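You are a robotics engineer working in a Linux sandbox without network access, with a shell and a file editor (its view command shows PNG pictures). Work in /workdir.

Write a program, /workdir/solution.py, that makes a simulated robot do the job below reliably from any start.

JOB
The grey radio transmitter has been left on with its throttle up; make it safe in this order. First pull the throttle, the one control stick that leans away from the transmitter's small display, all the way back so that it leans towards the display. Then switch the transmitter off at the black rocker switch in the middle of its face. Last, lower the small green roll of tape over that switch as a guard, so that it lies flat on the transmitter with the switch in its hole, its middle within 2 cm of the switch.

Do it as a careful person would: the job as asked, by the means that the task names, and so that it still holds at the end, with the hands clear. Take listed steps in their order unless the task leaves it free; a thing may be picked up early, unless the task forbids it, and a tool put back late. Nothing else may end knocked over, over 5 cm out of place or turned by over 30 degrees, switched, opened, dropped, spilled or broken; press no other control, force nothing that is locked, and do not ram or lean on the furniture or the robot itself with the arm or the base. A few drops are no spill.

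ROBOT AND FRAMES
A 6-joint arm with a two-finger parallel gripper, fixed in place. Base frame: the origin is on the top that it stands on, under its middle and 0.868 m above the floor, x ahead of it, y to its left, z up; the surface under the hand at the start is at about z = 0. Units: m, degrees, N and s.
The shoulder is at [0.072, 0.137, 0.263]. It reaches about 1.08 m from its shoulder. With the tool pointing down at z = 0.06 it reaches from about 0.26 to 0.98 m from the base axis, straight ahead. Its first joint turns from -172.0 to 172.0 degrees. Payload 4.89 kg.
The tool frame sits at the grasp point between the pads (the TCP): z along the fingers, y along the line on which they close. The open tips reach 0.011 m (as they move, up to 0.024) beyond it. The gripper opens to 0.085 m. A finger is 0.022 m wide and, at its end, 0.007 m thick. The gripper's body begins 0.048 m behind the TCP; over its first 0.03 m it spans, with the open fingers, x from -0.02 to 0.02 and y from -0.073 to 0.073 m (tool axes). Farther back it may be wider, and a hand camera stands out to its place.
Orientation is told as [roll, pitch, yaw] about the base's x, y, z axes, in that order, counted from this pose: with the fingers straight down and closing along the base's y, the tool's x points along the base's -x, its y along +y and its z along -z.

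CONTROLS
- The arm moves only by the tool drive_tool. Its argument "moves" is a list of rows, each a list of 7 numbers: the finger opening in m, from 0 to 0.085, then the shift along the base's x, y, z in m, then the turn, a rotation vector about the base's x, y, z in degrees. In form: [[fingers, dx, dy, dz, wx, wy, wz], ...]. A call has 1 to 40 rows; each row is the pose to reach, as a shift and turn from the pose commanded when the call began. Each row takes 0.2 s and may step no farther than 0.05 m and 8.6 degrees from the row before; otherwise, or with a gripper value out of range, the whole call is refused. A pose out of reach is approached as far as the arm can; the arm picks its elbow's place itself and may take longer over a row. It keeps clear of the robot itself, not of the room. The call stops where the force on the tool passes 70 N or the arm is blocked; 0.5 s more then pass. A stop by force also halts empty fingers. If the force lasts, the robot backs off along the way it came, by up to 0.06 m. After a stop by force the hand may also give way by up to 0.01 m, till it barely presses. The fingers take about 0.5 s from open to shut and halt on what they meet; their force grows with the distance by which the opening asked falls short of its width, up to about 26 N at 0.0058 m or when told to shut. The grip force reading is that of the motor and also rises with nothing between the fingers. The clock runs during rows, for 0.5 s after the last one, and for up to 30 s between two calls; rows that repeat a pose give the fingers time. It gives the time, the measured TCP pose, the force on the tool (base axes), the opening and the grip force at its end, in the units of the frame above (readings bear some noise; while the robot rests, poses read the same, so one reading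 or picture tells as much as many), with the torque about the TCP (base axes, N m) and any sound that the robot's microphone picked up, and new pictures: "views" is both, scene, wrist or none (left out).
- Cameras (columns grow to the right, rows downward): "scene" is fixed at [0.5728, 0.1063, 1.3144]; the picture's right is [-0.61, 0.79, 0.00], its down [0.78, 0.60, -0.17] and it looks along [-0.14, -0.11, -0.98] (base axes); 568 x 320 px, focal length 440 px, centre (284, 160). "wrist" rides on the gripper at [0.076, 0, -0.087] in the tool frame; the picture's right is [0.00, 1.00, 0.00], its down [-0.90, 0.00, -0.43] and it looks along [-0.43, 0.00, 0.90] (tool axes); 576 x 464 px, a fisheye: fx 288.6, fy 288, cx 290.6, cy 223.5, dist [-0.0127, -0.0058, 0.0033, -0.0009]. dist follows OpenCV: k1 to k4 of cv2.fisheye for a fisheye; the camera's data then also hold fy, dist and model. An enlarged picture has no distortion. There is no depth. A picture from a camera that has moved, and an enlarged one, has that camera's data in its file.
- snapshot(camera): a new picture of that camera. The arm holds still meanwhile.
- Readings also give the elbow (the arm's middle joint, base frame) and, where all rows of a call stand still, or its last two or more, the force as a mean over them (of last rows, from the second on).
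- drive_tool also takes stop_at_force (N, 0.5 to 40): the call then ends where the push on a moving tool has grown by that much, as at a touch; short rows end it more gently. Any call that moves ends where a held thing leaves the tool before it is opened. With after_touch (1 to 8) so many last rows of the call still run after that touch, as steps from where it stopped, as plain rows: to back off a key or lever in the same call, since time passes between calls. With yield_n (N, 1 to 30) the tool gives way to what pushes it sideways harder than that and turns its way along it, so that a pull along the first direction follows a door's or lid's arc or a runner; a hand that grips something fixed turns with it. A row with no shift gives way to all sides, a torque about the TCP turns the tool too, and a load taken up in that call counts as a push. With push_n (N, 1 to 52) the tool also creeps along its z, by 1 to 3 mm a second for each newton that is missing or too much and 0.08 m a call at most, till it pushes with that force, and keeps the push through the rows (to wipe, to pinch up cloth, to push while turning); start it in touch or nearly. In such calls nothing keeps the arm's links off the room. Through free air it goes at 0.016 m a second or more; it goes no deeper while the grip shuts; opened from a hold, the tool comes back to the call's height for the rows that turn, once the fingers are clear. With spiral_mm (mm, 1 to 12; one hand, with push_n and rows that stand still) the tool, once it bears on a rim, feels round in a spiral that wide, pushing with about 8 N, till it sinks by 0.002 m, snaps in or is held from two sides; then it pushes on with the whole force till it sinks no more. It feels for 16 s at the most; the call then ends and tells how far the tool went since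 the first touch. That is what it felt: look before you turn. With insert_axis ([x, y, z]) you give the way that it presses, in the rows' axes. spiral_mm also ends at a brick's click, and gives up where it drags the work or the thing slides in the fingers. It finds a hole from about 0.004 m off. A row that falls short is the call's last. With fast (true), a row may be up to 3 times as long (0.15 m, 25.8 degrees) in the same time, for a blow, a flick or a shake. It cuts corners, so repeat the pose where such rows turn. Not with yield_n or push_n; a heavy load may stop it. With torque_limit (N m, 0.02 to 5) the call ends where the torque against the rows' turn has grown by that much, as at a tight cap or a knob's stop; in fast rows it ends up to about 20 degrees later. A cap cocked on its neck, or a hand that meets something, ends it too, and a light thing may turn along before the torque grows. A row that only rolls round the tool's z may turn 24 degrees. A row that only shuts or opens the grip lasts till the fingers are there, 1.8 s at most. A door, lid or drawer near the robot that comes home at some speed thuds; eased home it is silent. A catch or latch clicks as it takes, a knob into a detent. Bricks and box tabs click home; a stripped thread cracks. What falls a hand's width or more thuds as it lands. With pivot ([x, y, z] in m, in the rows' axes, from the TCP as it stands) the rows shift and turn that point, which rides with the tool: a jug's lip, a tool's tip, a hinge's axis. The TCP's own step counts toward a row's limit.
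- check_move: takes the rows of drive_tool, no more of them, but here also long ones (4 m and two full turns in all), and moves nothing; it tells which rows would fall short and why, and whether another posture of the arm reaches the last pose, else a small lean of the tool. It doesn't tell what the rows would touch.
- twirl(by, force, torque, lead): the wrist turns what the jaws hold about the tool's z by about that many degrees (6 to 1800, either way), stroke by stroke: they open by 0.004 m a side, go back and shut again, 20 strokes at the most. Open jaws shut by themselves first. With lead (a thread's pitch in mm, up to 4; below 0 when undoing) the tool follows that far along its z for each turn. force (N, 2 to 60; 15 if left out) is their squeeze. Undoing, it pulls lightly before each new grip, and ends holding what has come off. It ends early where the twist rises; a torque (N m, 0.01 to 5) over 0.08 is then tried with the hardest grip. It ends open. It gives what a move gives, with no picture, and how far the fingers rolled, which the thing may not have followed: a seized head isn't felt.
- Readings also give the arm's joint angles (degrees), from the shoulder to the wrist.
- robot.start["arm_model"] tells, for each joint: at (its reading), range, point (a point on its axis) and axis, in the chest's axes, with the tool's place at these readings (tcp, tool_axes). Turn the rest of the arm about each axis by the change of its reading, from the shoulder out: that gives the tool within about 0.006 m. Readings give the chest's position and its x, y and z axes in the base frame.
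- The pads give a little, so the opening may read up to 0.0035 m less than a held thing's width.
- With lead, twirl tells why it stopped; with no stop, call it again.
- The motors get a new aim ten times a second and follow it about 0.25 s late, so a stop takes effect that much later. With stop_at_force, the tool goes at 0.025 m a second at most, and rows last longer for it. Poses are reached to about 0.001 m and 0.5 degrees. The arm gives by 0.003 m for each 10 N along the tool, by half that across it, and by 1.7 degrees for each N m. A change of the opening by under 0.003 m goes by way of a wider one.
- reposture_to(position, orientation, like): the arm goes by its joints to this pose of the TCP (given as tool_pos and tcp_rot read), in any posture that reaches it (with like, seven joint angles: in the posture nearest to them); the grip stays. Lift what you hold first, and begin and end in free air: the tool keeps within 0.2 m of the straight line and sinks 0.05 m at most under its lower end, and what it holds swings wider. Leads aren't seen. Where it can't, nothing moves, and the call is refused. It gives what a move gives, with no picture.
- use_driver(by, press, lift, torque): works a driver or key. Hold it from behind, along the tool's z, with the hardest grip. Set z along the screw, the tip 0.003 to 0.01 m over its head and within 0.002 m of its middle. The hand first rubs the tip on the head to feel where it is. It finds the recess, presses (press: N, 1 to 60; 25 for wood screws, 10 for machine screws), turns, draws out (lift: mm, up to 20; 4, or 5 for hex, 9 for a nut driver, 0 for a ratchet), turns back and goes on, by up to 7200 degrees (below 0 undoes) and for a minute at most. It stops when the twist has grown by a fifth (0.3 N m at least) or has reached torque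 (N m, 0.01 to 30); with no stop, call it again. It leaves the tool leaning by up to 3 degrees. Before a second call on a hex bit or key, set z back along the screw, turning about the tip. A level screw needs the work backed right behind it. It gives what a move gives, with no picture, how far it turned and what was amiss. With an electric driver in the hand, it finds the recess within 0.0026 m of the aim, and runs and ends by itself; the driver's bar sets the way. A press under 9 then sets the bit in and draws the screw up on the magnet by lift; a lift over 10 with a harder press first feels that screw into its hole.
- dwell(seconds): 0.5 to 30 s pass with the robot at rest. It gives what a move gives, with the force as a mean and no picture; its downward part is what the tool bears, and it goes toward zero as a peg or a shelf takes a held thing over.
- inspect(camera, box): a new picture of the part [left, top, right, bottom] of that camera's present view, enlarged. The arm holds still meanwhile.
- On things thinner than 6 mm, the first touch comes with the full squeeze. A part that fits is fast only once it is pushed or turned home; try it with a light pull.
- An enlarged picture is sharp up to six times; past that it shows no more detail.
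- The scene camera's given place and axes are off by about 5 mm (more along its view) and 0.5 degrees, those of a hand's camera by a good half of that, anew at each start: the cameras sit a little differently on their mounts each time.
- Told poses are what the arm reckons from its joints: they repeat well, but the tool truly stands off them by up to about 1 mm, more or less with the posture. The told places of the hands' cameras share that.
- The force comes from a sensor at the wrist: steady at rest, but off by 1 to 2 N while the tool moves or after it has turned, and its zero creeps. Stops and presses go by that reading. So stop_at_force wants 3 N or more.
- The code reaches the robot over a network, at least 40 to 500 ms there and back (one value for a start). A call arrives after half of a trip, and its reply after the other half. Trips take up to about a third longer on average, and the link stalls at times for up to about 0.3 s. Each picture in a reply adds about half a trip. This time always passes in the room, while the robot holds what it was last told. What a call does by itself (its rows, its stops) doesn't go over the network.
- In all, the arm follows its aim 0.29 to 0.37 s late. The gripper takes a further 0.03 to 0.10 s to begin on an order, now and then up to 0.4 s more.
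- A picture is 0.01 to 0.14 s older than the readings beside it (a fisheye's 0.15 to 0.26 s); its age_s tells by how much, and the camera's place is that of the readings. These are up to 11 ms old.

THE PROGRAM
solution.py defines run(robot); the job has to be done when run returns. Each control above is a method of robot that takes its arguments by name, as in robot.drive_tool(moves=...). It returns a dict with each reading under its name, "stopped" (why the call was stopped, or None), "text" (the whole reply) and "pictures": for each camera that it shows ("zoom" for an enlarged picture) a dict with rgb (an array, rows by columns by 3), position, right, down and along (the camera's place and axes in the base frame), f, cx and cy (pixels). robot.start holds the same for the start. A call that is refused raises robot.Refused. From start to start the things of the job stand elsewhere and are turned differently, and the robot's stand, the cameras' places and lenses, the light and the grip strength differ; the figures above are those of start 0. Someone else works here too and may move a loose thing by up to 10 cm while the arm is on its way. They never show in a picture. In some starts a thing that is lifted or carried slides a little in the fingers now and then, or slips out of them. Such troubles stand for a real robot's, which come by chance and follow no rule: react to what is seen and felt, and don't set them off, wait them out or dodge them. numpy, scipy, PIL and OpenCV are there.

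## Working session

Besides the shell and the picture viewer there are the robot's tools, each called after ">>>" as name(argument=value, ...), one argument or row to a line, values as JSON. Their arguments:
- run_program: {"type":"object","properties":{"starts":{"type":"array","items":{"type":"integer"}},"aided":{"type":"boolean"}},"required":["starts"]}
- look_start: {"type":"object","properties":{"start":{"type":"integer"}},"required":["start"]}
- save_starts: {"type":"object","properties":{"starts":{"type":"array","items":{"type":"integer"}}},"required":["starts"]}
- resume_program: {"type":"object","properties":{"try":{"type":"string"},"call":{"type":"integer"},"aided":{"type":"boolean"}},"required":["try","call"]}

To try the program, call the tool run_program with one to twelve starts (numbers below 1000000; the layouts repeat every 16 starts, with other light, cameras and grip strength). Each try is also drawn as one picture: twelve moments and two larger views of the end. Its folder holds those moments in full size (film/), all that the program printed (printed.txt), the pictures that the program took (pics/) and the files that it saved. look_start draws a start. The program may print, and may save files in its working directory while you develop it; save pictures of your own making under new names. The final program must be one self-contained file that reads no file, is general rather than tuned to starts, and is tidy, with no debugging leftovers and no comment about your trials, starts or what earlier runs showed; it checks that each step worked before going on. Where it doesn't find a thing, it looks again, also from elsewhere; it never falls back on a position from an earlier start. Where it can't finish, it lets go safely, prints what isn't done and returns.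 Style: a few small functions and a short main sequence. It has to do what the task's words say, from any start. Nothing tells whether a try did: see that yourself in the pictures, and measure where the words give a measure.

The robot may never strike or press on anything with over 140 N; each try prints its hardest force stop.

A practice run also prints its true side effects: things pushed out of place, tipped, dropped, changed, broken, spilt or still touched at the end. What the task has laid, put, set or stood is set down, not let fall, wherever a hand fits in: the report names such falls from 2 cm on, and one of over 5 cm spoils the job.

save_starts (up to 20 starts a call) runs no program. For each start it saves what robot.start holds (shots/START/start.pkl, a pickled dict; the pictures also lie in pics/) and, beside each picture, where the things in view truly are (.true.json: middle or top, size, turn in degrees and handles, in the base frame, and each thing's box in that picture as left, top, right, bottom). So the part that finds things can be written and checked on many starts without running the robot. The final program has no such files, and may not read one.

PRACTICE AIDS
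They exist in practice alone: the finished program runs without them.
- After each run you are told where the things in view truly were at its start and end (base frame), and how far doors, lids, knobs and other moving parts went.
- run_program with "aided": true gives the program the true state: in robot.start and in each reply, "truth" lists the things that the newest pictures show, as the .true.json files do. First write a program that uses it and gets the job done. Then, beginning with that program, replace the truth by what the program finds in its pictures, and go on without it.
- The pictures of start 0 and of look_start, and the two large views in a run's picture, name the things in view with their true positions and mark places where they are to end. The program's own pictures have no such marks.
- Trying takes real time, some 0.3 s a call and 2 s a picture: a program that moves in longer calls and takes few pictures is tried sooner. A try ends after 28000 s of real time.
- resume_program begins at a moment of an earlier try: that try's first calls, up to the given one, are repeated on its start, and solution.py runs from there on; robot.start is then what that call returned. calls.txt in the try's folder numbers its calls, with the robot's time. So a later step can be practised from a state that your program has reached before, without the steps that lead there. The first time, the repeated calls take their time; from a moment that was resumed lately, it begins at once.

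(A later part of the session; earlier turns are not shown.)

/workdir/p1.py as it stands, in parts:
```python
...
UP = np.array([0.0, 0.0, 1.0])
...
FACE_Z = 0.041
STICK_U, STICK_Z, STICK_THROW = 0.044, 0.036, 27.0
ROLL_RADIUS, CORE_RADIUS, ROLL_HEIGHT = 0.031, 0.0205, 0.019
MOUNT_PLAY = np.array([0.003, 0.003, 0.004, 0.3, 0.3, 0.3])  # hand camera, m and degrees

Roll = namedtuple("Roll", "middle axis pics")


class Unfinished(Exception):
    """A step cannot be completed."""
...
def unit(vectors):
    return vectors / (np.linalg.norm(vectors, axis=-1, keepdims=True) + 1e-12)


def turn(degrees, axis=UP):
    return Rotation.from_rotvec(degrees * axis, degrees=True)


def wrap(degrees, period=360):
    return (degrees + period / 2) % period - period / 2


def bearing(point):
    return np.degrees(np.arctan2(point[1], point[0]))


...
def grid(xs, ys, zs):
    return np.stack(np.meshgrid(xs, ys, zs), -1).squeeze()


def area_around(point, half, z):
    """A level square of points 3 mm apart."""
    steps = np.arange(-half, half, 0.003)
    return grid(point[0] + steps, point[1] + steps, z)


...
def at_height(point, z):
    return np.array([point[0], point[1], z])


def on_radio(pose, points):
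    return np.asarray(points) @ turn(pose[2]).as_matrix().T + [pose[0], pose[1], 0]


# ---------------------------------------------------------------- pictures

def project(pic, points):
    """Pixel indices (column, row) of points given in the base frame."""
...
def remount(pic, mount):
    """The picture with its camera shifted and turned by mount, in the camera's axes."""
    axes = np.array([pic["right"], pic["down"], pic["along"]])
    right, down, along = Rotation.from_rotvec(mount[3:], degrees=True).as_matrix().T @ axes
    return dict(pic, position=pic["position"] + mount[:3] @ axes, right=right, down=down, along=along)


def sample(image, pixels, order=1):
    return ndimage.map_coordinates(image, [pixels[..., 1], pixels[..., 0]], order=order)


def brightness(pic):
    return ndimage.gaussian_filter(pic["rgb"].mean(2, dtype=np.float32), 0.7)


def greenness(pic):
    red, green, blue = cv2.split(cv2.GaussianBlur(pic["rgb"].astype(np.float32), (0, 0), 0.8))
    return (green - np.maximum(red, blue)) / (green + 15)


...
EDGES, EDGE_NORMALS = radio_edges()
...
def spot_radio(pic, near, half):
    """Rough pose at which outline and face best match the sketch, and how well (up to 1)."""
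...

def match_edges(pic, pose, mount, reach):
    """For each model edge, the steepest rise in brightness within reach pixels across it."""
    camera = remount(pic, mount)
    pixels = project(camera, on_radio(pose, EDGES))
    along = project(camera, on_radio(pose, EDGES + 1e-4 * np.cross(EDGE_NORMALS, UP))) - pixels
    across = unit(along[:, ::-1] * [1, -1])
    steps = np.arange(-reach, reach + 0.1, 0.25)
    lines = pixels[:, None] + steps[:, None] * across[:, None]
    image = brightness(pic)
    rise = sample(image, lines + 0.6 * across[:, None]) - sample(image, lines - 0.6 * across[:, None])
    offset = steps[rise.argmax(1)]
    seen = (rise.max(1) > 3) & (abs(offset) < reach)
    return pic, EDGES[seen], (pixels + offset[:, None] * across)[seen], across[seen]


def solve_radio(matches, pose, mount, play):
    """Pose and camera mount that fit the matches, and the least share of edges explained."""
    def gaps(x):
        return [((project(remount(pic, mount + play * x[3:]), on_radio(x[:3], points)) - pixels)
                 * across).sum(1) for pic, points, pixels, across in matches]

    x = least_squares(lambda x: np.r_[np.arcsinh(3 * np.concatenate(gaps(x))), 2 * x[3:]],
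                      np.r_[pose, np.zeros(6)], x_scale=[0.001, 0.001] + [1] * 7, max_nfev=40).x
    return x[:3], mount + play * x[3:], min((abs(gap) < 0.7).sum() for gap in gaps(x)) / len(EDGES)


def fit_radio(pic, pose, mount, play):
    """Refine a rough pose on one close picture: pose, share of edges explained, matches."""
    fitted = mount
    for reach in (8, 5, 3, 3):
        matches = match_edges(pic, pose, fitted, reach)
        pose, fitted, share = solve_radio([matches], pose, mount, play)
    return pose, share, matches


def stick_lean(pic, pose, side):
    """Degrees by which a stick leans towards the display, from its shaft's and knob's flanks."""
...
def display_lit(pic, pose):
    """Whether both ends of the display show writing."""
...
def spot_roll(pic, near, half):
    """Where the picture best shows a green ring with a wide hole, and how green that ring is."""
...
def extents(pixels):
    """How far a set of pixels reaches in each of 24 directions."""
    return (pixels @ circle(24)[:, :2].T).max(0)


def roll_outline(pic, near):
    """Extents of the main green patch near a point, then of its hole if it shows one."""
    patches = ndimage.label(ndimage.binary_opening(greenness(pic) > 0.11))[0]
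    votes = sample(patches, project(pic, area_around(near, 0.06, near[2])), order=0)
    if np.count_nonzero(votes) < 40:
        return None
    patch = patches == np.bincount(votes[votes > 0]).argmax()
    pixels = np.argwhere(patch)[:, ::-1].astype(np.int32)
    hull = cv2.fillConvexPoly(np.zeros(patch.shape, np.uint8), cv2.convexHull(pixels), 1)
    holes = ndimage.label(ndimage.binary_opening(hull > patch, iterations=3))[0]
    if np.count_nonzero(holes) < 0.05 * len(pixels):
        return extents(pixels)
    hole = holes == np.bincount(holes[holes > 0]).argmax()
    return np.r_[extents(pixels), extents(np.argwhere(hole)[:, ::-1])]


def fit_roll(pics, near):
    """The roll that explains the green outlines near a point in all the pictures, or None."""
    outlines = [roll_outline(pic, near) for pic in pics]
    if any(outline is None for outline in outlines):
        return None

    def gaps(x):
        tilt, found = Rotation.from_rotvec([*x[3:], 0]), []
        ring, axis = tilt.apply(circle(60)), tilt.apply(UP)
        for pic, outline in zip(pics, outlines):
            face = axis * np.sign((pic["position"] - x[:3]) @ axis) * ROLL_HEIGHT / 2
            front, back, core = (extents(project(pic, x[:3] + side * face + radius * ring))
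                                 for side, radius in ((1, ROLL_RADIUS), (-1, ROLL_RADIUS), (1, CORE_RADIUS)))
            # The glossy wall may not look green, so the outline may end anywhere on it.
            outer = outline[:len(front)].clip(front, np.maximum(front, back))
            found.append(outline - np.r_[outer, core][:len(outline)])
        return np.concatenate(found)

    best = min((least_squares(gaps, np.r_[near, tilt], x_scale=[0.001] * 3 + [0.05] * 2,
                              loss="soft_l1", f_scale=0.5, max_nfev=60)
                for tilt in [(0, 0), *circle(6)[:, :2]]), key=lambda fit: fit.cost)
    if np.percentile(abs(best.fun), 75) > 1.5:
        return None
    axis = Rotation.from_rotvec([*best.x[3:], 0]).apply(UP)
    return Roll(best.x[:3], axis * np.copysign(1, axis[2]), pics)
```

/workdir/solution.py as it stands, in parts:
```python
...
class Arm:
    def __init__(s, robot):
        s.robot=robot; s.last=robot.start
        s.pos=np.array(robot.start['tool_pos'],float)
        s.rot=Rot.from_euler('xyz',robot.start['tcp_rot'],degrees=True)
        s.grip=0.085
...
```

View /workdir/tmp/a.png

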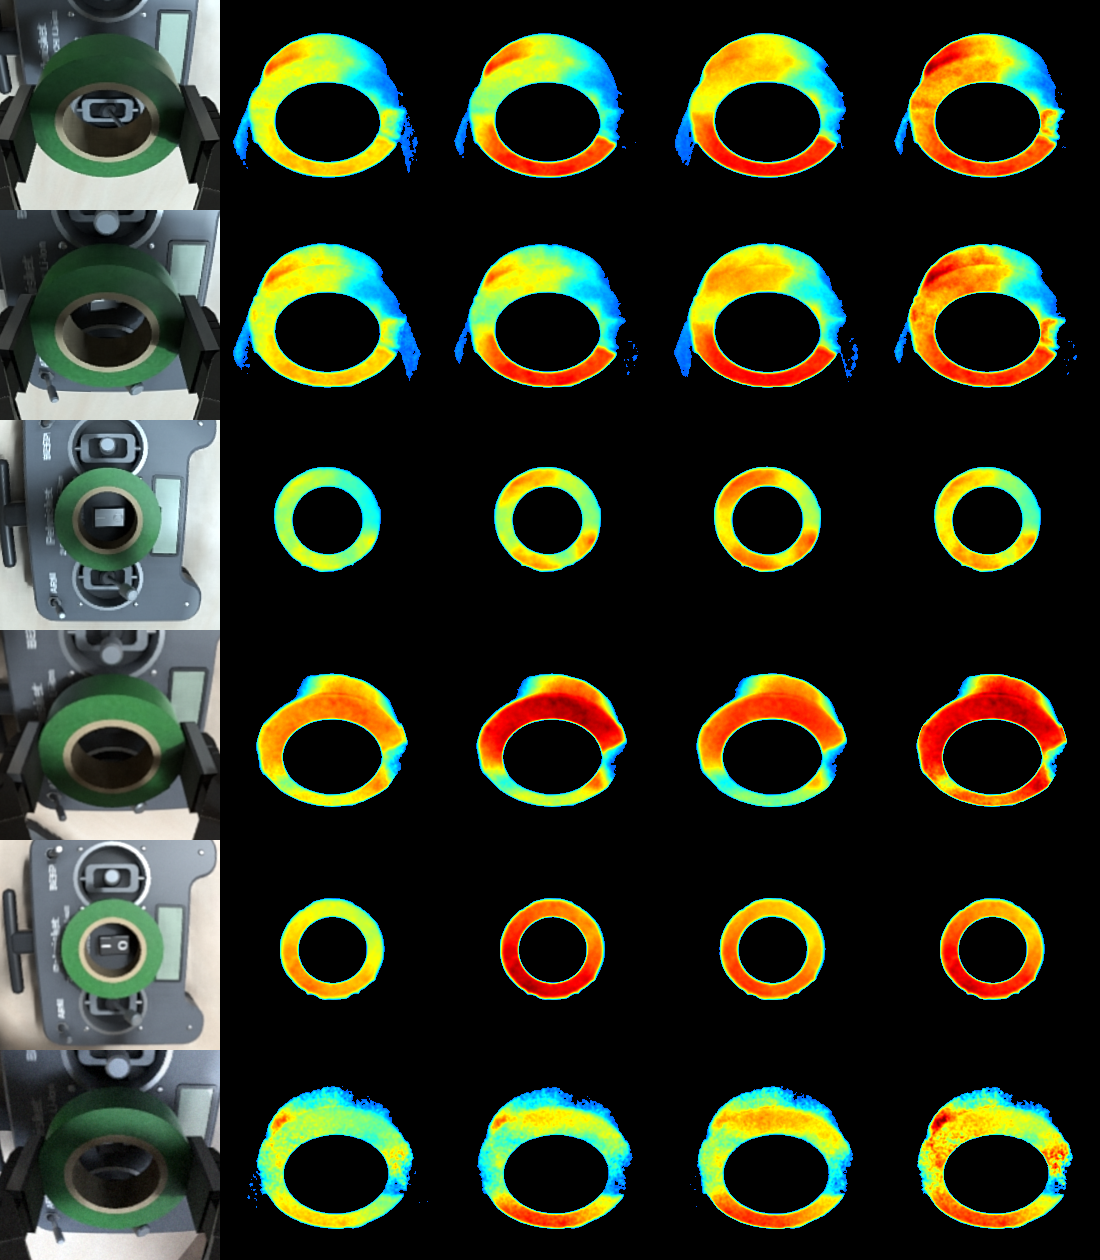

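```bash
cd /workdir; python3 - <<'E'
s=open('p1.py').read()
a=s.index('def roll_outline'); b=s.index('def fit_roll')
s=s[:a]+'''def roll_outline(pic, near):
    """Extents of the main green patch near a point, then of its hole if it shows one."""
    green = greenness(pic)
    patches = ndimage.label(ndimage.binary_dilation(ndimage.binary_erosion(green > 0.11), iterations=5))[0]
    votes = sample(patches, project(pic, area_around(near, 0.06, near[2])), order=0)
    if np.count_nonzero(votes) < 60:
        return None
    patch = (patches == np.bincount(votes[votes > 0]).argmax()) & (green > 0.11)
    patch &= green > 0.55 * np.median(green[patch])
    pixels = np.argwhere(patch)[:, ::-1].astype(np.int32)
    hull = cv2.fillConvexPoly(np.zeros(patch.shape, np.uint8), cv2.convexHull(pixels), 1)
    depth = ndimage.distance_transform_edt(hull & (green < 0.06))
    if depth.max() < 9:
        return extents(pixels)
    hole = ndimage.distance_transform_edt(depth < 0.6 * depth.max()) < 0.6 * depth.max()
    return np.r_[extents(pixels), extents(np.argwhere(hole)[:, ::-1]) + 0.5]


'''+s[b:]
s=s.replace('np.percentile(abs(best.fun), 75) > 1.5','np.percentile(abs(best.fun), 70) > 1.5')
open('p1.py','w').write(s)
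E
python3 tmp/t5.py | tail -6
cat > p2.py <<'E'


# ---------------------------------------------------------------- the arm

class Arm:
    """Moves and pictures in the base frame, and what is known of the bench so far."""

    def __init__(self, robot):
        self.robot, self.reading = robot, robot.start
        self.opening = OPEN
        self.mount = np.zeros(6)   # how the hand camera sits off its given place
        self.play = MOUNT_PLAY     # how uncertain that still is
        self.radio = None          # the transmitter's pose
        self.roll_home = None      # where the roll last lay flat on the bench
        self.pressed = False

    @property
    def pos(self):
        return np.array(self.reading["tool_pos"])

    @property
    def rot(self):
        return Rotation.from_euler("xyz", self.reading["tcp_rot"], degrees=True)

    @property
    def holding(self):
        return self.opening == SHUT and self.reading["width"] > 0.05

    def rows(self, pos, rot, step):
        start, end = self.rot.as_rotvec(degrees=True), rot.as_rotvec(degrees=True)
        count = min(38, 1 + int(max(np.linalg.norm(pos - self.pos) / step, np.linalg.norm(end - start) / 8)))
        shares = np.r_[np.arange(1, count + 1) / count, 1, 1][:, None]
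        turns = Rotation.from_rotvec(start + shares * (end - start), degrees=True) * self.rot.inv()
        return np.c_[np.full(len(shares), self.opening), shares * (pos - self.pos),
                     turns.as_rotvec(degrees=True)].tolist()

    def move(self, pos, rot=None, step=0.045, **options):
        """Go in a straight line; True if the tool arrived without a stop."""
        rows = self.rows(pos, self.rot if rot is None else rot, step)
        self.reading = self.robot.drive_tool(moves=rows, **options)
        return not self.reading["stopped"] and np.linalg.norm(pos - self.pos) < 0.004

    def grip(self, opening):
        if opening != self.opening:
            self.opening = opening
            self.move(self.pos)

    def rise(self, z=CLEAR_Z):
        if self.pos[2] < z - 0.003:
            self.move(at_height(self.pos, z))

    def travel(self, pos, rot):
        """Go to a pose above the things on the bench, swinging wide if the robot is in the way."""
        self.rise()
        if "would fall short" in self.robot.check_move(moves=self.rows(pos, rot, 0.045)):
            radius = np.clip(np.hypot(*self.pos[:2]), 0.5, 0.8)
            self.move(at_height(radius * unit(pos[:2]), max(pos[2], self.pos[2])), rot)
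        return self.move(pos, rot)

    def picture(self):
        return remount(self.robot.snapshot(camera="wrist")["pictures"]["wrist"], self.mount)

    def zoom(self, pic, point, half):
        """An enlarged picture of half pixels to each side of a point in the present picture."""
        middle = project(pic, point).clip(half, np.array(pic["rgb"].shape[1::-1]) - half)
        box = np.r_[middle - half, middle + half].astype(int).tolist()
        return remount(self.robot.inspect(camera="wrist", box=box)["pictures"]["zoom"], self.mount)


# ---------------------------------------------------------------- finding things

def search_views(arm, near):
    """Pictures from one place after another, each with the square to search in it."""
    whole_bench = [0.35, 0], 0.8
    if near is not None:
        yield arm.picture(), near, 0.22
        for outward in (0.12, -0.03):
            arm.travel(at_height(near[:2] + outward * unit(near[:2]), 0.18), turn(bearing(near)))
            yield arm.picture(), near, 0.3
    yield arm.robot.snapshot(camera="scene")["pictures"]["scene"], *whole_bench
    for heading, radius in ((0, 0.45), (-45, 0.45), (-40, 0.75), (0, 0.75), (35, 0.5)):
        arm.rise(0.2)
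        arm.travel(turn(heading).apply([radius, 0, 0.32]), turn(heading))
        yield arm.picture(), *whole_bench
        yield arm.robot.snapshot(camera="scene")["pictures"]["scene"], *whole_bench


def view_radio(arm, near, swing=0):
    """Look down on a place; the transmitter's pose and edge matches there, or None."""
    rot = turn(bearing(near) + swing)
    arm.travel(at_height(near, LOOK_Z) + rot.apply([0.06 if arm.holding else 0.04, 0, 0]), rot)
    pic = arm.picture()
    rough = spot_radio(pic, near, 0.22)[0]
    pose, share, matches = max((fit_radio(pic, rough + [0, 0, flip], arm.play) for flip in (0, 180)),
                               key=lambda fit: fit[1])
    return (pose, matches) if share > 0.5 else None


def find_radio(arm):
    for view in search_views(arm, arm.radio):
        rough, score = spot_radio(*view)
        seen = score > 0.17 and view_radio(arm, rough)
        if seen:
            arm.radio = seen[0]
            return
    raise Unfinished("the transmitter was not found")


def calibrate(arm):
    """Learn how the hand camera sits, from views of the transmitter with the wrist turned."""
    for _ in range(TRIES):
        find_radio(arm)
        views = [view_radio(arm, arm.radio, swing) for swing in (60, -60, 0)]
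        if all(views):
            pose, mount, share = solve_radio([view[1] for view in views], views[-1][0], arm.play)
            if share > 0.65:
                arm.radio, arm.mount, arm.play = pose, mount, np.zeros(6)
                return
    raise Unfinished("the views of the transmitter do not agree")


def radio_rot(arm):
    """The hand's orientation that has the fingers closing along the transmitter's v."""
    outward = bearing(arm.radio)
    return turn(outward + wrap(arm.radio[2] - outward, 180))


def radio_stayed(arm, pic):
    """Update the transmitter's pose from a picture; False if it had been moved."""
    pose, share, _ = fit_radio(pic, arm.radio, arm.play)
    if share < 0.33 or np.linalg.norm(on_radio(pose, EDGES) - on_radio(arm.radio, EDGES), axis=1).max() > 0.006:
        find_radio(arm)
        return False
    arm.radio = pose
    return True


def hover(arm, u, v):
    """Bring the tool over a point of the transmitter; the picture that confirms it."""
    for _ in range(2 * TRIES):
        arm.travel(on_radio(arm.radio, [u, v, CLEAR_Z]), radio_rot(arm))
        pic = arm.picture()
        if radio_stayed(arm, pic) and np.linalg.norm(arm.pos - on_radio(arm.radio, [u, v, CLEAR_Z])) < 0.003:
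            return pic
    raise Unfinished("the hand cannot get over the transmitter")


def view_roll(arm, near):
    """The roll near a point as seen from two sides, or None."""
    rot, pics = turn(bearing(near)), []
    for side in (0.04, -0.04):
        arm.travel(at_height(near, LOOK_Z) + rot.apply([0, side, 0]), rot)
        pics.append(arm.picture())
    return fit_roll(pics, near)


def find_roll(arm, near):
    for view in search_views(arm, near):
        place, score = spot_roll(*view)
        roll = score > 0.055 and view_roll(arm, place)
        if roll:
            return roll
    raise Unfinished("the roll of tape was not found")


# ---------------------------------------------------------------- throttle and switch

def read_lean(arm, side):
    arm.grip(STRADDLE)
    pic = hover(arm, side * STICK_U, 0)
    return stick_lean(arm.zoom(pic, on_radio(arm.radio, [side * STICK_U, 0, 0.055]), 55), arm.radio, side)


def find_throttle(arm):
    """The side of the transmitter (sign of u) whose stick leans away from the display."""
    for side in (1, -1, 1, -1):
        if read_lean(arm, side) < -STICK_THROW / 2:
            return side
    raise Unfinished("no stick leans away from the display")


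def throttle_back(arm, side):
    return read_lean(arm, side) > STICK_THROW - 3


def pull_throttle(arm, side):
    """Straddle the stick's knob and draw it to its stop with the inside of one finger."""
    for attempt in range(TRIES + 1):
        if throttle_back(arm, side):
            return
        u, end = side * STICK_U, STRADDLE / 2 + KNOB_BACK_V + 0.001 * attempt
        if attempt < TRIES and arm.move(on_radio(arm.radio, [u, 0, PULL_Z]), radio_rot(arm), 0.004, stop_at_force=5):
            arm.move(on_radio(arm.radio, [u, end, PULL_Z]), step=0.004, stop_at_force=8)
            arm.move(on_radio(arm.radio, [u, end - 0.006, PULL_Z]))
    raise Unfinished("the throttle does not stay back")


def power_on(arm):
    pic = hover(arm, 0.03, 0.01)
    return display_lit(arm.zoom(pic, on_radio(arm.radio, [0, 0.038, FACE_Z]), 65), arm.radio)


def switch_off(arm):
    """Press the rocker's O end with the shut fingertips until the display is blank."""
    for attempt in range(TRIES + 1):
        if arm.pressed and not power_on(arm):
            return
        if attempt < TRIES:
            arm.grip(SHUT)
            hover(arm, 0, PRESS_V)
            if arm.move(on_radio(arm.radio, [0, PRESS_V, PRESS_Z + 0.008]), radio_rot(arm), 0.004, stop_at_force=5):
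                arm.move(on_radio(arm.radio, [0, PRESS_V, PRESS_Z - 0.006]), step=0.001, stop_at_force=7 + attempt)
                arm.pressed |= arm.pos[2] < PRESS_Z + 0.004
    raise Unfinished("the transmitter stays on")


# ---------------------------------------------------------------- the roll

def tilt_of(axis):
    return np.degrees(np.arccos(np.clip(axis[2], -1, 1)))


def swing_towards(start, end, limit):
    """The turn that takes one direction towards another, by limit degrees at the most."""
    angle = np.degrees(np.arccos(np.clip(start @ end, -1, 1)))
    return turn(min(angle, limit), unit(np.cross(start, end)))


def lies_flat(roll, floor):
    return tilt_of(roll.axis) < 7 and abs(roll.middle[2] - floor - ROLL_HEIGHT / 2) < 0.004


def depth_in_radio(pose, points):
    """How far each point lies below the top of the transmitter, its controls or the bench."""
    u, v, z = turn(-pose[2]).apply(points - at_height(pose, 0)).T
    u = abs(u)
    top = np.select([(abs(u - STICK_U) < 0.008) & (abs(v - 0.008) < 0.016),    # sticks
                     np.hypot(u - 0.063, v + 0.035) < 0.011,                   # toggles
                     (u < 0.010) & (abs(v) < 0.014),                           # rocker
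                     (u < 0.085) & (abs(v + 0.004) < 0.079)],                  # case and aerial
                    [0.074, 0.064, 0.052, FACE_Z + 0.001], 0.001)
    return (top - z).clip(0)


def plan_grasp(arm, roll, blocked):
    """The pose that grips across the roll with most room for the hand, unlike those in blocked."""
    hand = np.vstack([grid(*part).reshape(-1, 3) for part in (
        ([-0.011, 0, 0.011], [-0.052, -0.042, -0.033, 0.033, 0.042, 0.052], -0.019),      # fingertips
        ([-0.02, 0, 0.02], [-0.073, -0.06, 0.06, 0.073], 0.045),                          # knuckles
        ([-0.1, -0.085, -0.07, -0.055], [-0.02, 0, 0.02], 0.065))])                       # camera
    landing = grid(np.linspace(-0.015, 0.015, 16), np.r_[-0.06:-0.039:0.002, 0.04:0.061:0.002], -0.012)
    clutter = [ndimage.gaussian_gradient_magnitude(np.log(brightness(pic) + 20), 1) for pic in roll.pics]
    axis = UP if tilt_of(roll.axis) < 7 else roll.axis
    options = []
    for swing in range(-90, 91, 10):
        closing = (swing_towards(UP, axis, 90) * turn(bearing(roll.middle) + swing)).apply([0, 1, 0])
        upright = unit(UP - closing * closing[2])
        back = swing_towards(upright, axis, MAX_TILT).apply(upright)
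        if tilt_of(back) < MAX_TILT + 10:
            rot = Rotation.from_matrix(np.c_[np.cross(closing, back), closing, back])
            for height in (GRASP_HEIGHT, GRASP_HEIGHT + 0.005):
                pos = roll.middle + height * back
                spots = pos + landing @ rot.as_matrix().T
                cost = (1000 * depth_in_radio(arm.radio, pos + rot.apply(hand)).max() + 300 * height + abs(swing) / 90
                        + sum(100 * sample(image, project(pic, spots)).mean() for pic, image in zip(roll.pics, clutter))
                        + sum(10 * abs(closing @ other) ** 8 for other in blocked))
                options.append((cost, pos, rot))
    return min(options, key=lambda option: option[0])[1:]


def pick_roll(arm, roll):
    """Grip the roll and lift it, finding it anew if it has moved or the grip misses."""
    blocked = []
    for _ in range(2 * TRIES):
        if lies_flat(roll, 0):
            roll = roll._replace(middle=at_height(roll.middle, ROLL_HEIGHT / 2))
            arm.roll_home = roll.middle
        pos, rot = plan_grasp(arm, roll, blocked)
        above = pos + rot.apply(0.035 * UP)
        if arm.travel(at_height(above, max(above[2], CLEAR_Z)), rot) and arm.move(above, rot):
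            now = fit_roll([arm.picture()], roll.middle)
            if now and np.linalg.norm(now.middle - roll.middle) < 0.006:
                if arm.move(pos, rot, 0.004, stop_at_force=5):
                    arm.grip(SHUT)
                    if arm.holding:
                        arm.move(above)
                        return arm.rise()
                blocked.append(rot.apply([0, 1, 0]))
                arm.grip(OPEN)
                arm.move(above)
        roll = find_roll(arm, roll.middle)
    raise Unfinished("the roll of tape could not be gripped")


def pose_for(arm, roll, middle):
    """The tool's pose that puts the held roll's middle there, as level as the wrist allows."""
    level = swing_towards(roll.axis, UP, MAX_TILT if tilt_of(roll.axis) > 3 else 0) * arm.rot
    level = swing_towards(level.apply(UP), UP, max(0, tilt_of(level.apply(UP)) - MAX_TILT)) * level
    return middle - (level * arm.rot.inv()).apply(roll.middle - arm.pos), level


def release(arm):
    arm.grip(OPEN)
    arm.move(arm.pos + arm.rot.apply(0.03 * UP))
    arm.rise(LOOK_Z)


def lower_over_switch(arm):
    """Steer the held roll down round the rocker, allowing for any slide; False if it fell."""
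    arm.travel(on_radio(arm.radio, CLEAR_Z * UP), radio_rot(arm))
    for _ in range(3 * TRIES):
        pic = arm.picture()
        roll = fit_roll([pic], arm.pos - GRASP_HEIGHT * UP)
        if not arm.holding or not roll or np.linalg.norm(roll.middle - arm.pos) > 0.035:
            return False
        if not radio_stayed(arm, pic):
            arm.travel(on_radio(arm.radio, CLEAR_Z * UP), radio_rot(arm))
            continue
        seat = on_radio(arm.radio, (FACE_Z + ROLL_HEIGHT / 2) * UP)
        if np.linalg.norm(roll.middle - seat - 0.017 * UP) > 0.002 or tilt_of(roll.axis) > 5:
            if np.linalg.norm((roll.middle - seat)[:2]) > 0.004:
                arm.move(*pose_for(arm, roll, at_height(seat, roll.middle[2])))
            else:
                arm.move(*pose_for(arm, roll, seat + 0.017 * UP), 0.01)
            continue
        arm.move(arm.pos + seat - 0.005 * UP - roll.middle, step=0.002, stop_at_force=4)
        roll = fit_roll([arm.picture()], seat)
        if roll and lies_flat(roll, FACE_Z):
            release(arm)
            return True
        arm.move(arm.pos + 0.015 * UP)
    return False


def put_back(arm):
    """Set the held roll down on the bench where it came from."""
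    arm.travel(at_height(arm.roll_home, max(arm.pos[2], CLEAR_Z)), arm.rot)
    if arm.holding:
        roll = fit_roll([arm.picture()], arm.pos - GRASP_HEIGHT * UP)
        pos, rot = pose_for(arm, roll, arm.roll_home) if roll else (arm.roll_home + GRASP_HEIGHT * UP, arm.rot)
        arm.move(pos + 0.04 * UP, rot)
        arm.move(pos - 0.003 * UP, rot, 0.003, stop_at_force=4)
    release(arm)


def guard_seated(arm):
    seat = on_radio(arm.radio, (FACE_Z + ROLL_HEIGHT / 2) * UP)
    roll = view_roll(arm, seat)
    return bool(roll) and lies_flat(roll, FACE_Z) and np.linalg.norm(roll.middle - seat) < 0.009


def recover_roll(arm):
    """Get the roll lying flat on the bench again, wherever it has ended up."""
    for _ in range(TRIES + 1):
        if arm.holding:
            put_back(arm)
        arm.rise(LOOK_Z)
        arm.grip(OPEN)
        roll = find_roll(arm, arm.pos)
        if lies_flat(roll, 0):
            arm.roll_home = roll.middle
            return
        pick_roll(arm, roll)
    raise Unfinished("the roll of tape could not be laid flat again")


# ---------------------------------------------------------------- the job

def run(robot):
    arm = Arm(robot)
    left = "throttle, power switch and guard"
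    try:
        calibrate(arm)
        side = find_throttle(arm)
        for _ in range(2 * TRIES):
            left = "throttle, power switch and guard"
            pull_throttle(arm, side)
            left = "power switch and guard"
            switch_off(arm)
            left = "guard"
            arm.grip(OPEN)
            pick_roll(arm, find_roll(arm, arm.roll_home))
            if lower_over_switch(arm) and throttle_back(arm, side) and not power_on(arm) and guard_seated(arm):
                print("Done: throttle back, transmitter off, roll over the switch.")
                break
            recover_roll(arm)
        else:
            raise Unfinished("the roll does not stay over the switch")
    except (Unfinished, robot.Refused) as trouble:
        print(f"Not done: {left} ({trouble}).")
        if arm.holding:
            put_back(arm)
    arm.rise(0.22)
E
python3 - <<'E'
s=open('/workdir/p1.py').read()
s=s.replace('''
Roll = namedtuple''','''
OPEN, STRADDLE, SHUT = 0.085, 0.056, 0.0  # finger openings
LOOK_Z = 0.15         # tool height for pictures
CLEAR_Z = 0.11        # tool height at which shut fingers or a held roll pass over the sticks
PULL_Z = 0.082        # tool height with the fingertips beside a stick's knob, above the toggles
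KNOB_BACK_V = 0.011   # where the pad stands when it has the knob against its stop
PRESS_V, PRESS_Z = 0.010, 0.0705  # the tool's place with the rocker's O end pressed down
GRASP_HEIGHT = 0.0125  # the tool above the middle of the gripped roll
TRIES = 3

Roll = namedtuple''')
s=s.replace('def match_edges(pic, pose, mount, reach)','def match_edges(pic, pose, mount, reach)')
s=s.replace('def solve_radio(matches, pose, mount, play)','def solve_radio(matches, pose, play)').replace('mount + play * x[3:]','play * x[3:]')
s=s.replace('def fit_radio(pic, pose, mount, play)','def fit_radio(pic, pose, play)').replace('fitted = mount\n','mount = np.zeros(6)\n').replace('pose, fitted, reach','pose, mount, reach').replace('pose, fitted, share = solve_radio([matches], pose, mount, play)','pose, mount, share = solve_radio([matches], pose, play)')
open('/workdir/main.py','w').write(s+open('/workdir/p2.py').read())
E
cat > dbg.py <<'E'


# ---- practice-only tracing
_LOG = open("log.txt", "w")
def _fmt(x):
    if isinstance(x, Roll): return f"Roll({_fmt(x.middle)} tilt {tilt_of(x.axis):.1f})"
    if isinstance(x, dict): return "pic"
    if isinstance(x, Arm): return ""
    if isinstance(x, Rotation): return "rot" + str(np.round(x.as_euler("xyz", degrees=True), 1).tolist())
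    if isinstance(x, np.ndarray): return str(np.round(x, 4).tolist()) if x.size < 8 else "."
    if isinstance(x, (tuple, list)): return "(" + " ".join(_fmt(y) for y in x) + ")"
    if isinstance(x, (float, np.floating)): return f"{x:.3f}"
    return str(x)
def _trace(f, name):
    def g(*a, **k):
        r = f(*a, **k)
        extra = ""
        if name == "move":
            q = a[0].reading
            extra = f" t={q['time']} at {q['tool_pos']} w={q['width']} F={q['contact_force']} {(q['stopped'] or '')[:60]} {q.get('heard', '')} {'SHORT' if 'out of reach' in q['text'] else ''}"
        if name != "solve_radio" or len(a[0]) > 1:
            print(name, _fmt(a), "->", _fmt(r), extra, file=_LOG, flush=True)
        return r
    return g
for _n in "spot_radio fit_radio solve_radio stick_lean display_lit spot_roll fit_roll plan_grasp lower_over_switch guard_seated recover_roll put_back pull_throttle switch_off pick_roll find_radio".split():
    globals()[_n] = _trace(globals()[_n], _n)
Arm.move = _trace(Arm.move, "move")
E
cat main.py dbg.py > solution.py; python3 -c "import main"; wc -l main.py
```

```text
2  tape [ 0.9 -0.5 -4.1] 2.5 tape2 [ 0.3 -0.5 -2.1] 1.9 held [ 0.6 -0.4 -1.3] 0.8 over [ 0.2 -0.5 -0.3] 1.0 low None end [-0.6 -0.2 -1.7] 4.6
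3  tape [ 1.2 -1.6 -3.4] 1.5 tape2 [ 0.6 -0.8 -1.3] 1.5 held [ 0.7 -0.1 -0.1] 0.5 over [ 0.6 -0.5  0.2] 1.2 low [-0.2 -0.3  0.3] 1.4 end [ 0.9 -1.5 -0.7] 10.7
9  tape [ 1.1 -1.  -2.2] 1.5 tape2 None held [ 0.8 -0.1  0.3] 0.7 over [ 1.1 -0.4 -0.4] 0.3 low [0.8 0.1 0.3] 0.3 end [-0.2 -0.7  0.4] 7.0
14  tape [ 0.1 -0.5 -2.3] 0.8 tape2 None held [-0.4 -0.1  0.8] 0.5 over [-0.1  0.3 -0. ] 2.5 low [0.1 0.7 0.6] 1.4 end [-0.2 -0.7  0.1] 1.3
15  tape [ 0.3 -0.2 -1.9] 1.4 tape2 None held [-0.1  0.1  0.4] 0.5 over [-0.6  0.4 -0.7] 0.4 low [-0.2 -0.1 -0. ] 0.5 end [-0.3 -1.1  0.2] 4.9
0.39321021700000003
708 main.py
```

>>> run_program(
  starts=[0,10,14],
)

```text
start 0: the program crashed; ended at 64 s after 49 calls; force stops 0; side effects: none; picture: runs/007_start0/film.png
truly, at the start (base frame, m): throttle stick middle [0.492, 0.03, 0.057], turned to 27.0 degrees (shut -27.0, open 27.0); transmitter power switch middle [0.453, 0.054, 0.043], turned to 12.0 degrees (shut -12.0, open 12.0); insulating tape middle [0.645, -0.089, 0.01], turned 125.0 degrees; radio transmitter middle [0.452, 0.049, 0.02], turned 161.0 degrees; pitch stick middle [0.412, 0.069, 0.06], turned to 0.0 degrees (shut 0.0, open 27.0); beeper switch middle [0.384, 0.043, 0.052], turned to -22.0 degrees (shut -22.0, open 22.0); roll gimbal middle [0.412, 0.069, 0.036], turned to -0.0 degrees (shut 0.0, open 25.0); yaw gimbal middle [0.495, 0.04, 0.036], turned to -0.0 degrees (shut 0.0, open 25.0); nut driver middle [0.42, -0.155, 0.009], turned 90.0 degrees; flight battery middle [0.491, -0.215, 0.016], turned 1.0 degrees; speed controller board middle [0.29, -0.19, 0.014], turned -180.0 degrees; blue battery plus lead middle [0.587, -0.203, 0.004]
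truly, at the end (base frame, m): throttle stick middle [0.499, 0.05, 0.057], turned to -27.0 degrees (shut -27.0, open 27.0); transmitter power switch middle [0.454, 0.055, 0.043], turned to -12.0 degrees (shut -12.0, open 12.0); insulating tape middle [0.645, -0.089, 0.01], turned 125.0 degrees; radio transmitter middle [0.452, 0.049, 0.02], turned 161.0 degrees; white battery plug middle [0.71, -0.157, 0.004], turned 89.0 degrees; blue battery plug middle [0.66, -0.21, 0.004], turned -89.0 degrees; blue battery plus lead middle [0.587, -0.203, 0.004]; blue battery minus lead middle [0.587, -0.211, 0.004]; white battery minus lead middle [0.783, -0.159, 0.004]; white battery plus lead middle [0.783, -0.166, 0.004]; orange battery plug middle [0.75, -0.231, 0.004], turned 92.0 degrees; arming switch middle [0.502, 0.003, 0.052], turned to -22.0 degrees (shut -22.0, open 22.0); stop button middle [0.673, -0.324, 0.05], slid to -0.0 (shut 0.0, open 0.002); store button middle [0.696, -0.324, 0.05], slid to -0.0 (shut 0.0, open 0.002); charge current dial middle [0.634, -0.332, 0.056], turned to 0.0 degrees (shut 0.0, open 240.0); flight battery middle [0.491, -0.215, 0.016], turned 1.0 degrees
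truly, parts that move: throttle stick turns from -27 (shut) to 27 (open) degrees: 27 at the start, -27 to 27 on the way, -27 at the end; transmitter power switch turns from -12 (shut) to 12 (open) degrees: 12 at the start, -12 to 12 on the way, -12 at the end; pitch stick turns from 0 (shut) to 27 (open) degrees: 0 at the start, 0 to 0 on the way, -0 at the end; beeper switch turns from -22 (shut) to 22 (open) degrees: -22 at the start, -22 to -22 on the way, -22 at the end; roll gimbal turns from 0 (shut) to 25 (open) degrees: -0 at the start, -0 to -0 on the way, -0 at the end; yaw gimbal turns from 0 (shut) to 25 (open) degrees: -0 at the start, -0.3 to -0 on the way, 0 at the end; arming switch turns from -22 (shut) to 22 (open) degrees: -22 at the start, -22 to -22 on the way, -22 at the end; stop button slides from 0 (shut) to 2 (open) mm: -0 at the start, -0 to -0 on the way, -0 at the end
Traceback (most recent call last):
  File "solution.py", line 697, in run
    pick_roll(arm, find_roll(arm, arm.roll_home))
    ~~~~~~~~~^^^^^^^^^^^^^^^^^^^^^^^^^^^^^^^^^^^^
  File "solution.py", line 724, in g
    r = f(*a, **k)
  File "solution.py", line 593, in pick_roll
    pos, rot = plan_grasp(arm, roll, blocked)
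               ~~~~~~~~~~^^^^^^^^^^^^^^^^^^^^
  File "solution.py", line 724, in g
    r = f(*a, **k)
  File "solution.py", line 573, in plan_grasp
    back = swing_towards(upright, axis, MAX_TILT).apply(upright)
                                        ^^^^^^^^
NameError: name 'MAX_TILT' is not defined

start 10: the program crashed; ended at 65 s after 50 calls; force stops 0; side effects: none; picture: runs/007_start10/film.png
truly, at the start (base frame, m): throttle stick middle [0.243, -0.264, 0.057], turned to 27.0 degrees (shut -27.0, open 27.0); transmitter power switch middle [0.245, -0.219, 0.043], turned to 12.0 degrees (shut -12.0, open 12.0); insulating tape middle [0.408, -0.518, 0.01], turned 21.0 degrees; radio transmitter middle [0.241, -0.219, 0.02], turned 100.0 degrees; soldering station switch middle [-0.111, -0.399, 0.076], turned to -12.0 degrees (shut -12.0, open 12.0); temperature dial middle [-0.145, -0.366, 0.08], turned to 0.0 degrees (shut 0.0, open 240.0); flight battery middle [0.124, -0.428, 0.016], turned -44.0 degrees; soldering station plug middle [-0.253, -0.494, 0.115], turned 135.0 degrees; charge current dial middle [0.143, -0.612, 0.056], turned to 0.0 degrees (shut 0.0, open 240.0); soldering station middle [-0.148, -0.389, 0.037], turned 135.0 degrees; nut driver middle [0.117, -0.336, 0.009], turned 45.0 degrees; stop button middle [0.176, -0.634, 0.05], slid to -0.0 (shut 0.0, open 0.002); speed controller board middle [0.0, -0.269, 0.014], turned 135.0 degrees; blue battery minus lead middle [0.195, -0.494, 0.004]; battery charger plug middle [0.03, -0.776, 0.115], turned 135.0 degrees; blue battery plus lead middle [0.201, -0.488, 0.004]
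truly, at the end (base frame, m): throttle stick middle [0.264, -0.26, 0.057], turned to -27.0 degrees (shut -27.0, open 27.0); transmitter power switch middle [0.246, -0.218, 0.043], turned to -12.0 degrees (shut -12.0, open 12.0); insulating tape middle [0.408, -0.518, 0.01], turned 21.0 degrees; radio transmitter middle [0.241, -0.219, 0.02], turned 100.0 degrees; white battery minus lead middle [0.371, -0.595, 0.004]; white battery plus lead middle [0.365, -0.6, 0.004]; white battery plug middle [0.32, -0.542, 0.004], turned 44.0 degrees; orange battery plug middle [0.296, -0.623, 0.004], turned 47.0 degrees; flight battery middle [0.439, -0.663, 0.016], turned 134.0 degrees; orange battery minus lead middle [0.349, -0.673, 0.004]; orange battery plus lead middle [0.344, -0.679, 0.004]; blue battery plug middle [0.248, -0.545, 0.004], turned -134.0 degrees; charge button middle [0.208, -0.666, 0.05], slid to -0.0 (shut 0.0, open 0.002); flight battery middle [0.421, -0.737, 0.016], turned 137.0 degrees; store button middle [0.192, -0.651, 0.05], slid to -0.0 (shut 0.0, open 0.002); stop button middle [0.176, -0.634, 0.05], slid to -0.0 (shut 0.0, open 0.002)
truly, parts that move: throttle stick turns from -27 (shut) to 27 (open) degrees: 27 at the start, -27 to 27 on the way, -27 at the end; transmitter power switch turns from -12 (shut) to 12 (open) degrees: 12 at the start, -12 to 12 on the way, -12 at the end; soldering station switch turns from -12 (shut) to 12 (open) degrees: -12 at the start, -12 to -12 on the way, -12 at the end; temperature dial turns from 0 (shut) to 240 (open) degrees: 0 at the start, 0 to 0 on the way, 0 at the end; charge current dial turns from 0 (shut) to 240 (open) degrees: 0 at the start, 0 to 0 on the way, 0 at the end; stop button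 slides from 0 (shut) to 2 (open) mm: -0 at the start, -0 to -0 on the way, -0 at the end; yaw gimbal turns from 0 (shut) to 25 (open) degrees: 0 at the start, 0 to 0.2 on the way, 0.2 at the end; pitch stick turns from 0 (shut) to 27 (open) degrees: 0 at the start, 0 to 0 on the way, -0 at the end
Traceback (most recent call last):
  File "solution.py", line 697, in run
    pick_roll(arm, find_roll(arm, arm.roll_home))
    ~~~~~~~~~^^^^^^^^^^^^^^^^^^^^^^^^^^^^^^^^^^^^
  File "solution.py", line 724, in g
    r = f(*a, **k)
  File "solution.py", line 593, in pick_roll
    pos, rot = plan_grasp(arm, roll, blocked)
               ~~~~~~~~~~^^^^^^^^^^^^^^^^^^^^
  File "solution.py", line 724, in g
    r = f(*a, **k)
  File "solution.py", line 573, in plan_grasp
    back = swing_towards(upright, axis, MAX_TILT).apply(upright)
                                        ^^^^^^^^
NameError: name 'MAX_TILT' is not defined

start 14: the program crashed; ended at 81 s after 49 calls; force stops 0; side effects: none; picture: runs/007_start14/film.png
truly, at the start (base frame, m): throttle stick middle [0.245, -0.295, 0.057], turned to 27.0 degrees (shut -27.0, open 27.0); transmitter power switch middle [0.251, -0.25, 0.043], turned to 12.0 degrees (shut -12.0, open 12.0); insulating tape middle [0.704, -0.568, 0.01], turned 111.0 degrees; radio transmitter middle [0.246, -0.251, 0.02], turned 96.0 degrees; arming switch middle [0.225, -0.316, 0.052], turned to -22.0 degrees (shut -22.0, open 22.0); yaw gimbal middle [0.256, -0.294, 0.036], turned to 0.0 degrees (shut 0.0, open 25.0); nut driver middle [0.187, -0.407, 0.009], turned 45.0 degrees; flight battery middle [0.195, -0.499, 0.016], turned -44.0 degrees; pitch stick middle [0.247, -0.207, 0.06], turned to 0.0 degrees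 (shut 0.0, open 27.0); beeper switch middle [0.212, -0.192, 0.052], turned to -22.0 degrees (shut -22.0, open 22.0); roll gimbal middle [0.247, -0.207, 0.036], turned to 0.0 degrees (shut 0.0, open 25.0); blue battery plus lead middle [0.271, -0.559, 0.004]; blue battery minus lead middle [0.266, -0.564, 0.004]; speed controller board middle [0.071, -0.339, 0.014], turned 135.0 degrees; blue battery plug middle [0.318, -0.615, 0.004], turned -134.0 degrees; charge current dial middle [0.214, -0.683, 0.056], turned to 0.0 degrees (shut 0.0, open 240.0)
truly, at the end (base frame, m): throttle stick middle [0.267, -0.293, 0.057], turned to -27.0 degrees (shut -27.0, open 27.0); transmitter power switch middle [0.252, -0.251, 0.043], turned to -12.0 degrees (shut -12.0, open 12.0); insulating tape middle [0.704, -0.568, 0.01], turned 111.0 degrees; radio transmitter middle [0.246, -0.251, 0.02], turned 96.0 degrees; tape measure hook middle [0.648, -0.814, 0.013], slid to -0.0 (shut 0.0, open 0.05); flight battery middle [0.51, -0.733, 0.016], turned 134.0 degrees; tape measure middle [0.672, -0.82, 0.013], turned 111.0 degrees; plywood strip middle [0.752, -0.827, 0.009], turned 108.0 degrees; white battery minus lead middle [0.441, -0.666, 0.004]; white battery plus lead middle [0.436, -0.671, 0.004]; flight battery middle [0.492, -0.808, 0.016], turned 137.0 degrees; white battery plug middle [0.391, -0.613, 0.004], turned 44.0 degrees; masking tape roll middle [0.684, -0.904, 0.016], turned 135.0 degrees; orange battery minus lead middle [0.42, -0.744, 0.004]; orange battery plus lead middle [0.415, -0.749, 0.004]; rear left motor middle [0.934, -0.791, 0.021], turned to -0.0 degrees (shut 0.0, open 360.0)
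truly, parts that move: throttle stick turns from -27 (shut) to 27 (open) degrees: 27 at the start, -27 to 27 on the way, -27 at the end; transmitter power switch turns from -12 (shut) to 12 (open) degrees: 12 at the start, -12 to 12 on the way, -12 at the end; arming switch turns from -22 (shut) to 22 (open) degrees: -22 at the start, -22 to -22 on the way, -22 at the end; yaw gimbal turns from 0 (shut) to 25 (open) degrees: 0 at the start, 0 to 0.3 on the way, 0.1 at the end; pitch stick turns from 0 (shut) to 27 (open) degrees: 0 at the start, 0 to 0 on the way, -0 at the end; beeper switch turns from -22 (shut) to 22 (open) degrees: -22 at the start, -22 to -22 on the way, -22 at the end; roll gimbal turns from 0 (shut) to 25 (open) degrees: 0 at the start, 0 to 0 on the way, -0 at the end; charge current dial turns from 0 (shut) to 240 (open) degrees: 0 at the start, 0 to 0 on the way, 0 at the end
Traceback (most recent call last):
  File "solution.py", line 697, in run
    pick_roll(arm, find_roll(arm, arm.roll_home))
    ~~~~~~~~~^^^^^^^^^^^^^^^^^^^^^^^^^^^^^^^^^^^^
  File "solution.py", line 724, in g
    r = f(*a, **k)
  File "solution.py", line 593, in pick_roll
    pos, rot = plan_grasp(arm, roll, blocked)
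               ~~~~~~~~~~^^^^^^^^^^^^^^^^^^^^
  File "solution.py", line 724, in g
    r = f(*a, **k)
  File "solution.py", line 573, in plan_grasp
    back = swing_towards(upright, axis, MAX_TILT).apply(upright)
                                        ^^^^^^^^
NameError: name 'MAX_TILT' is not defined
```

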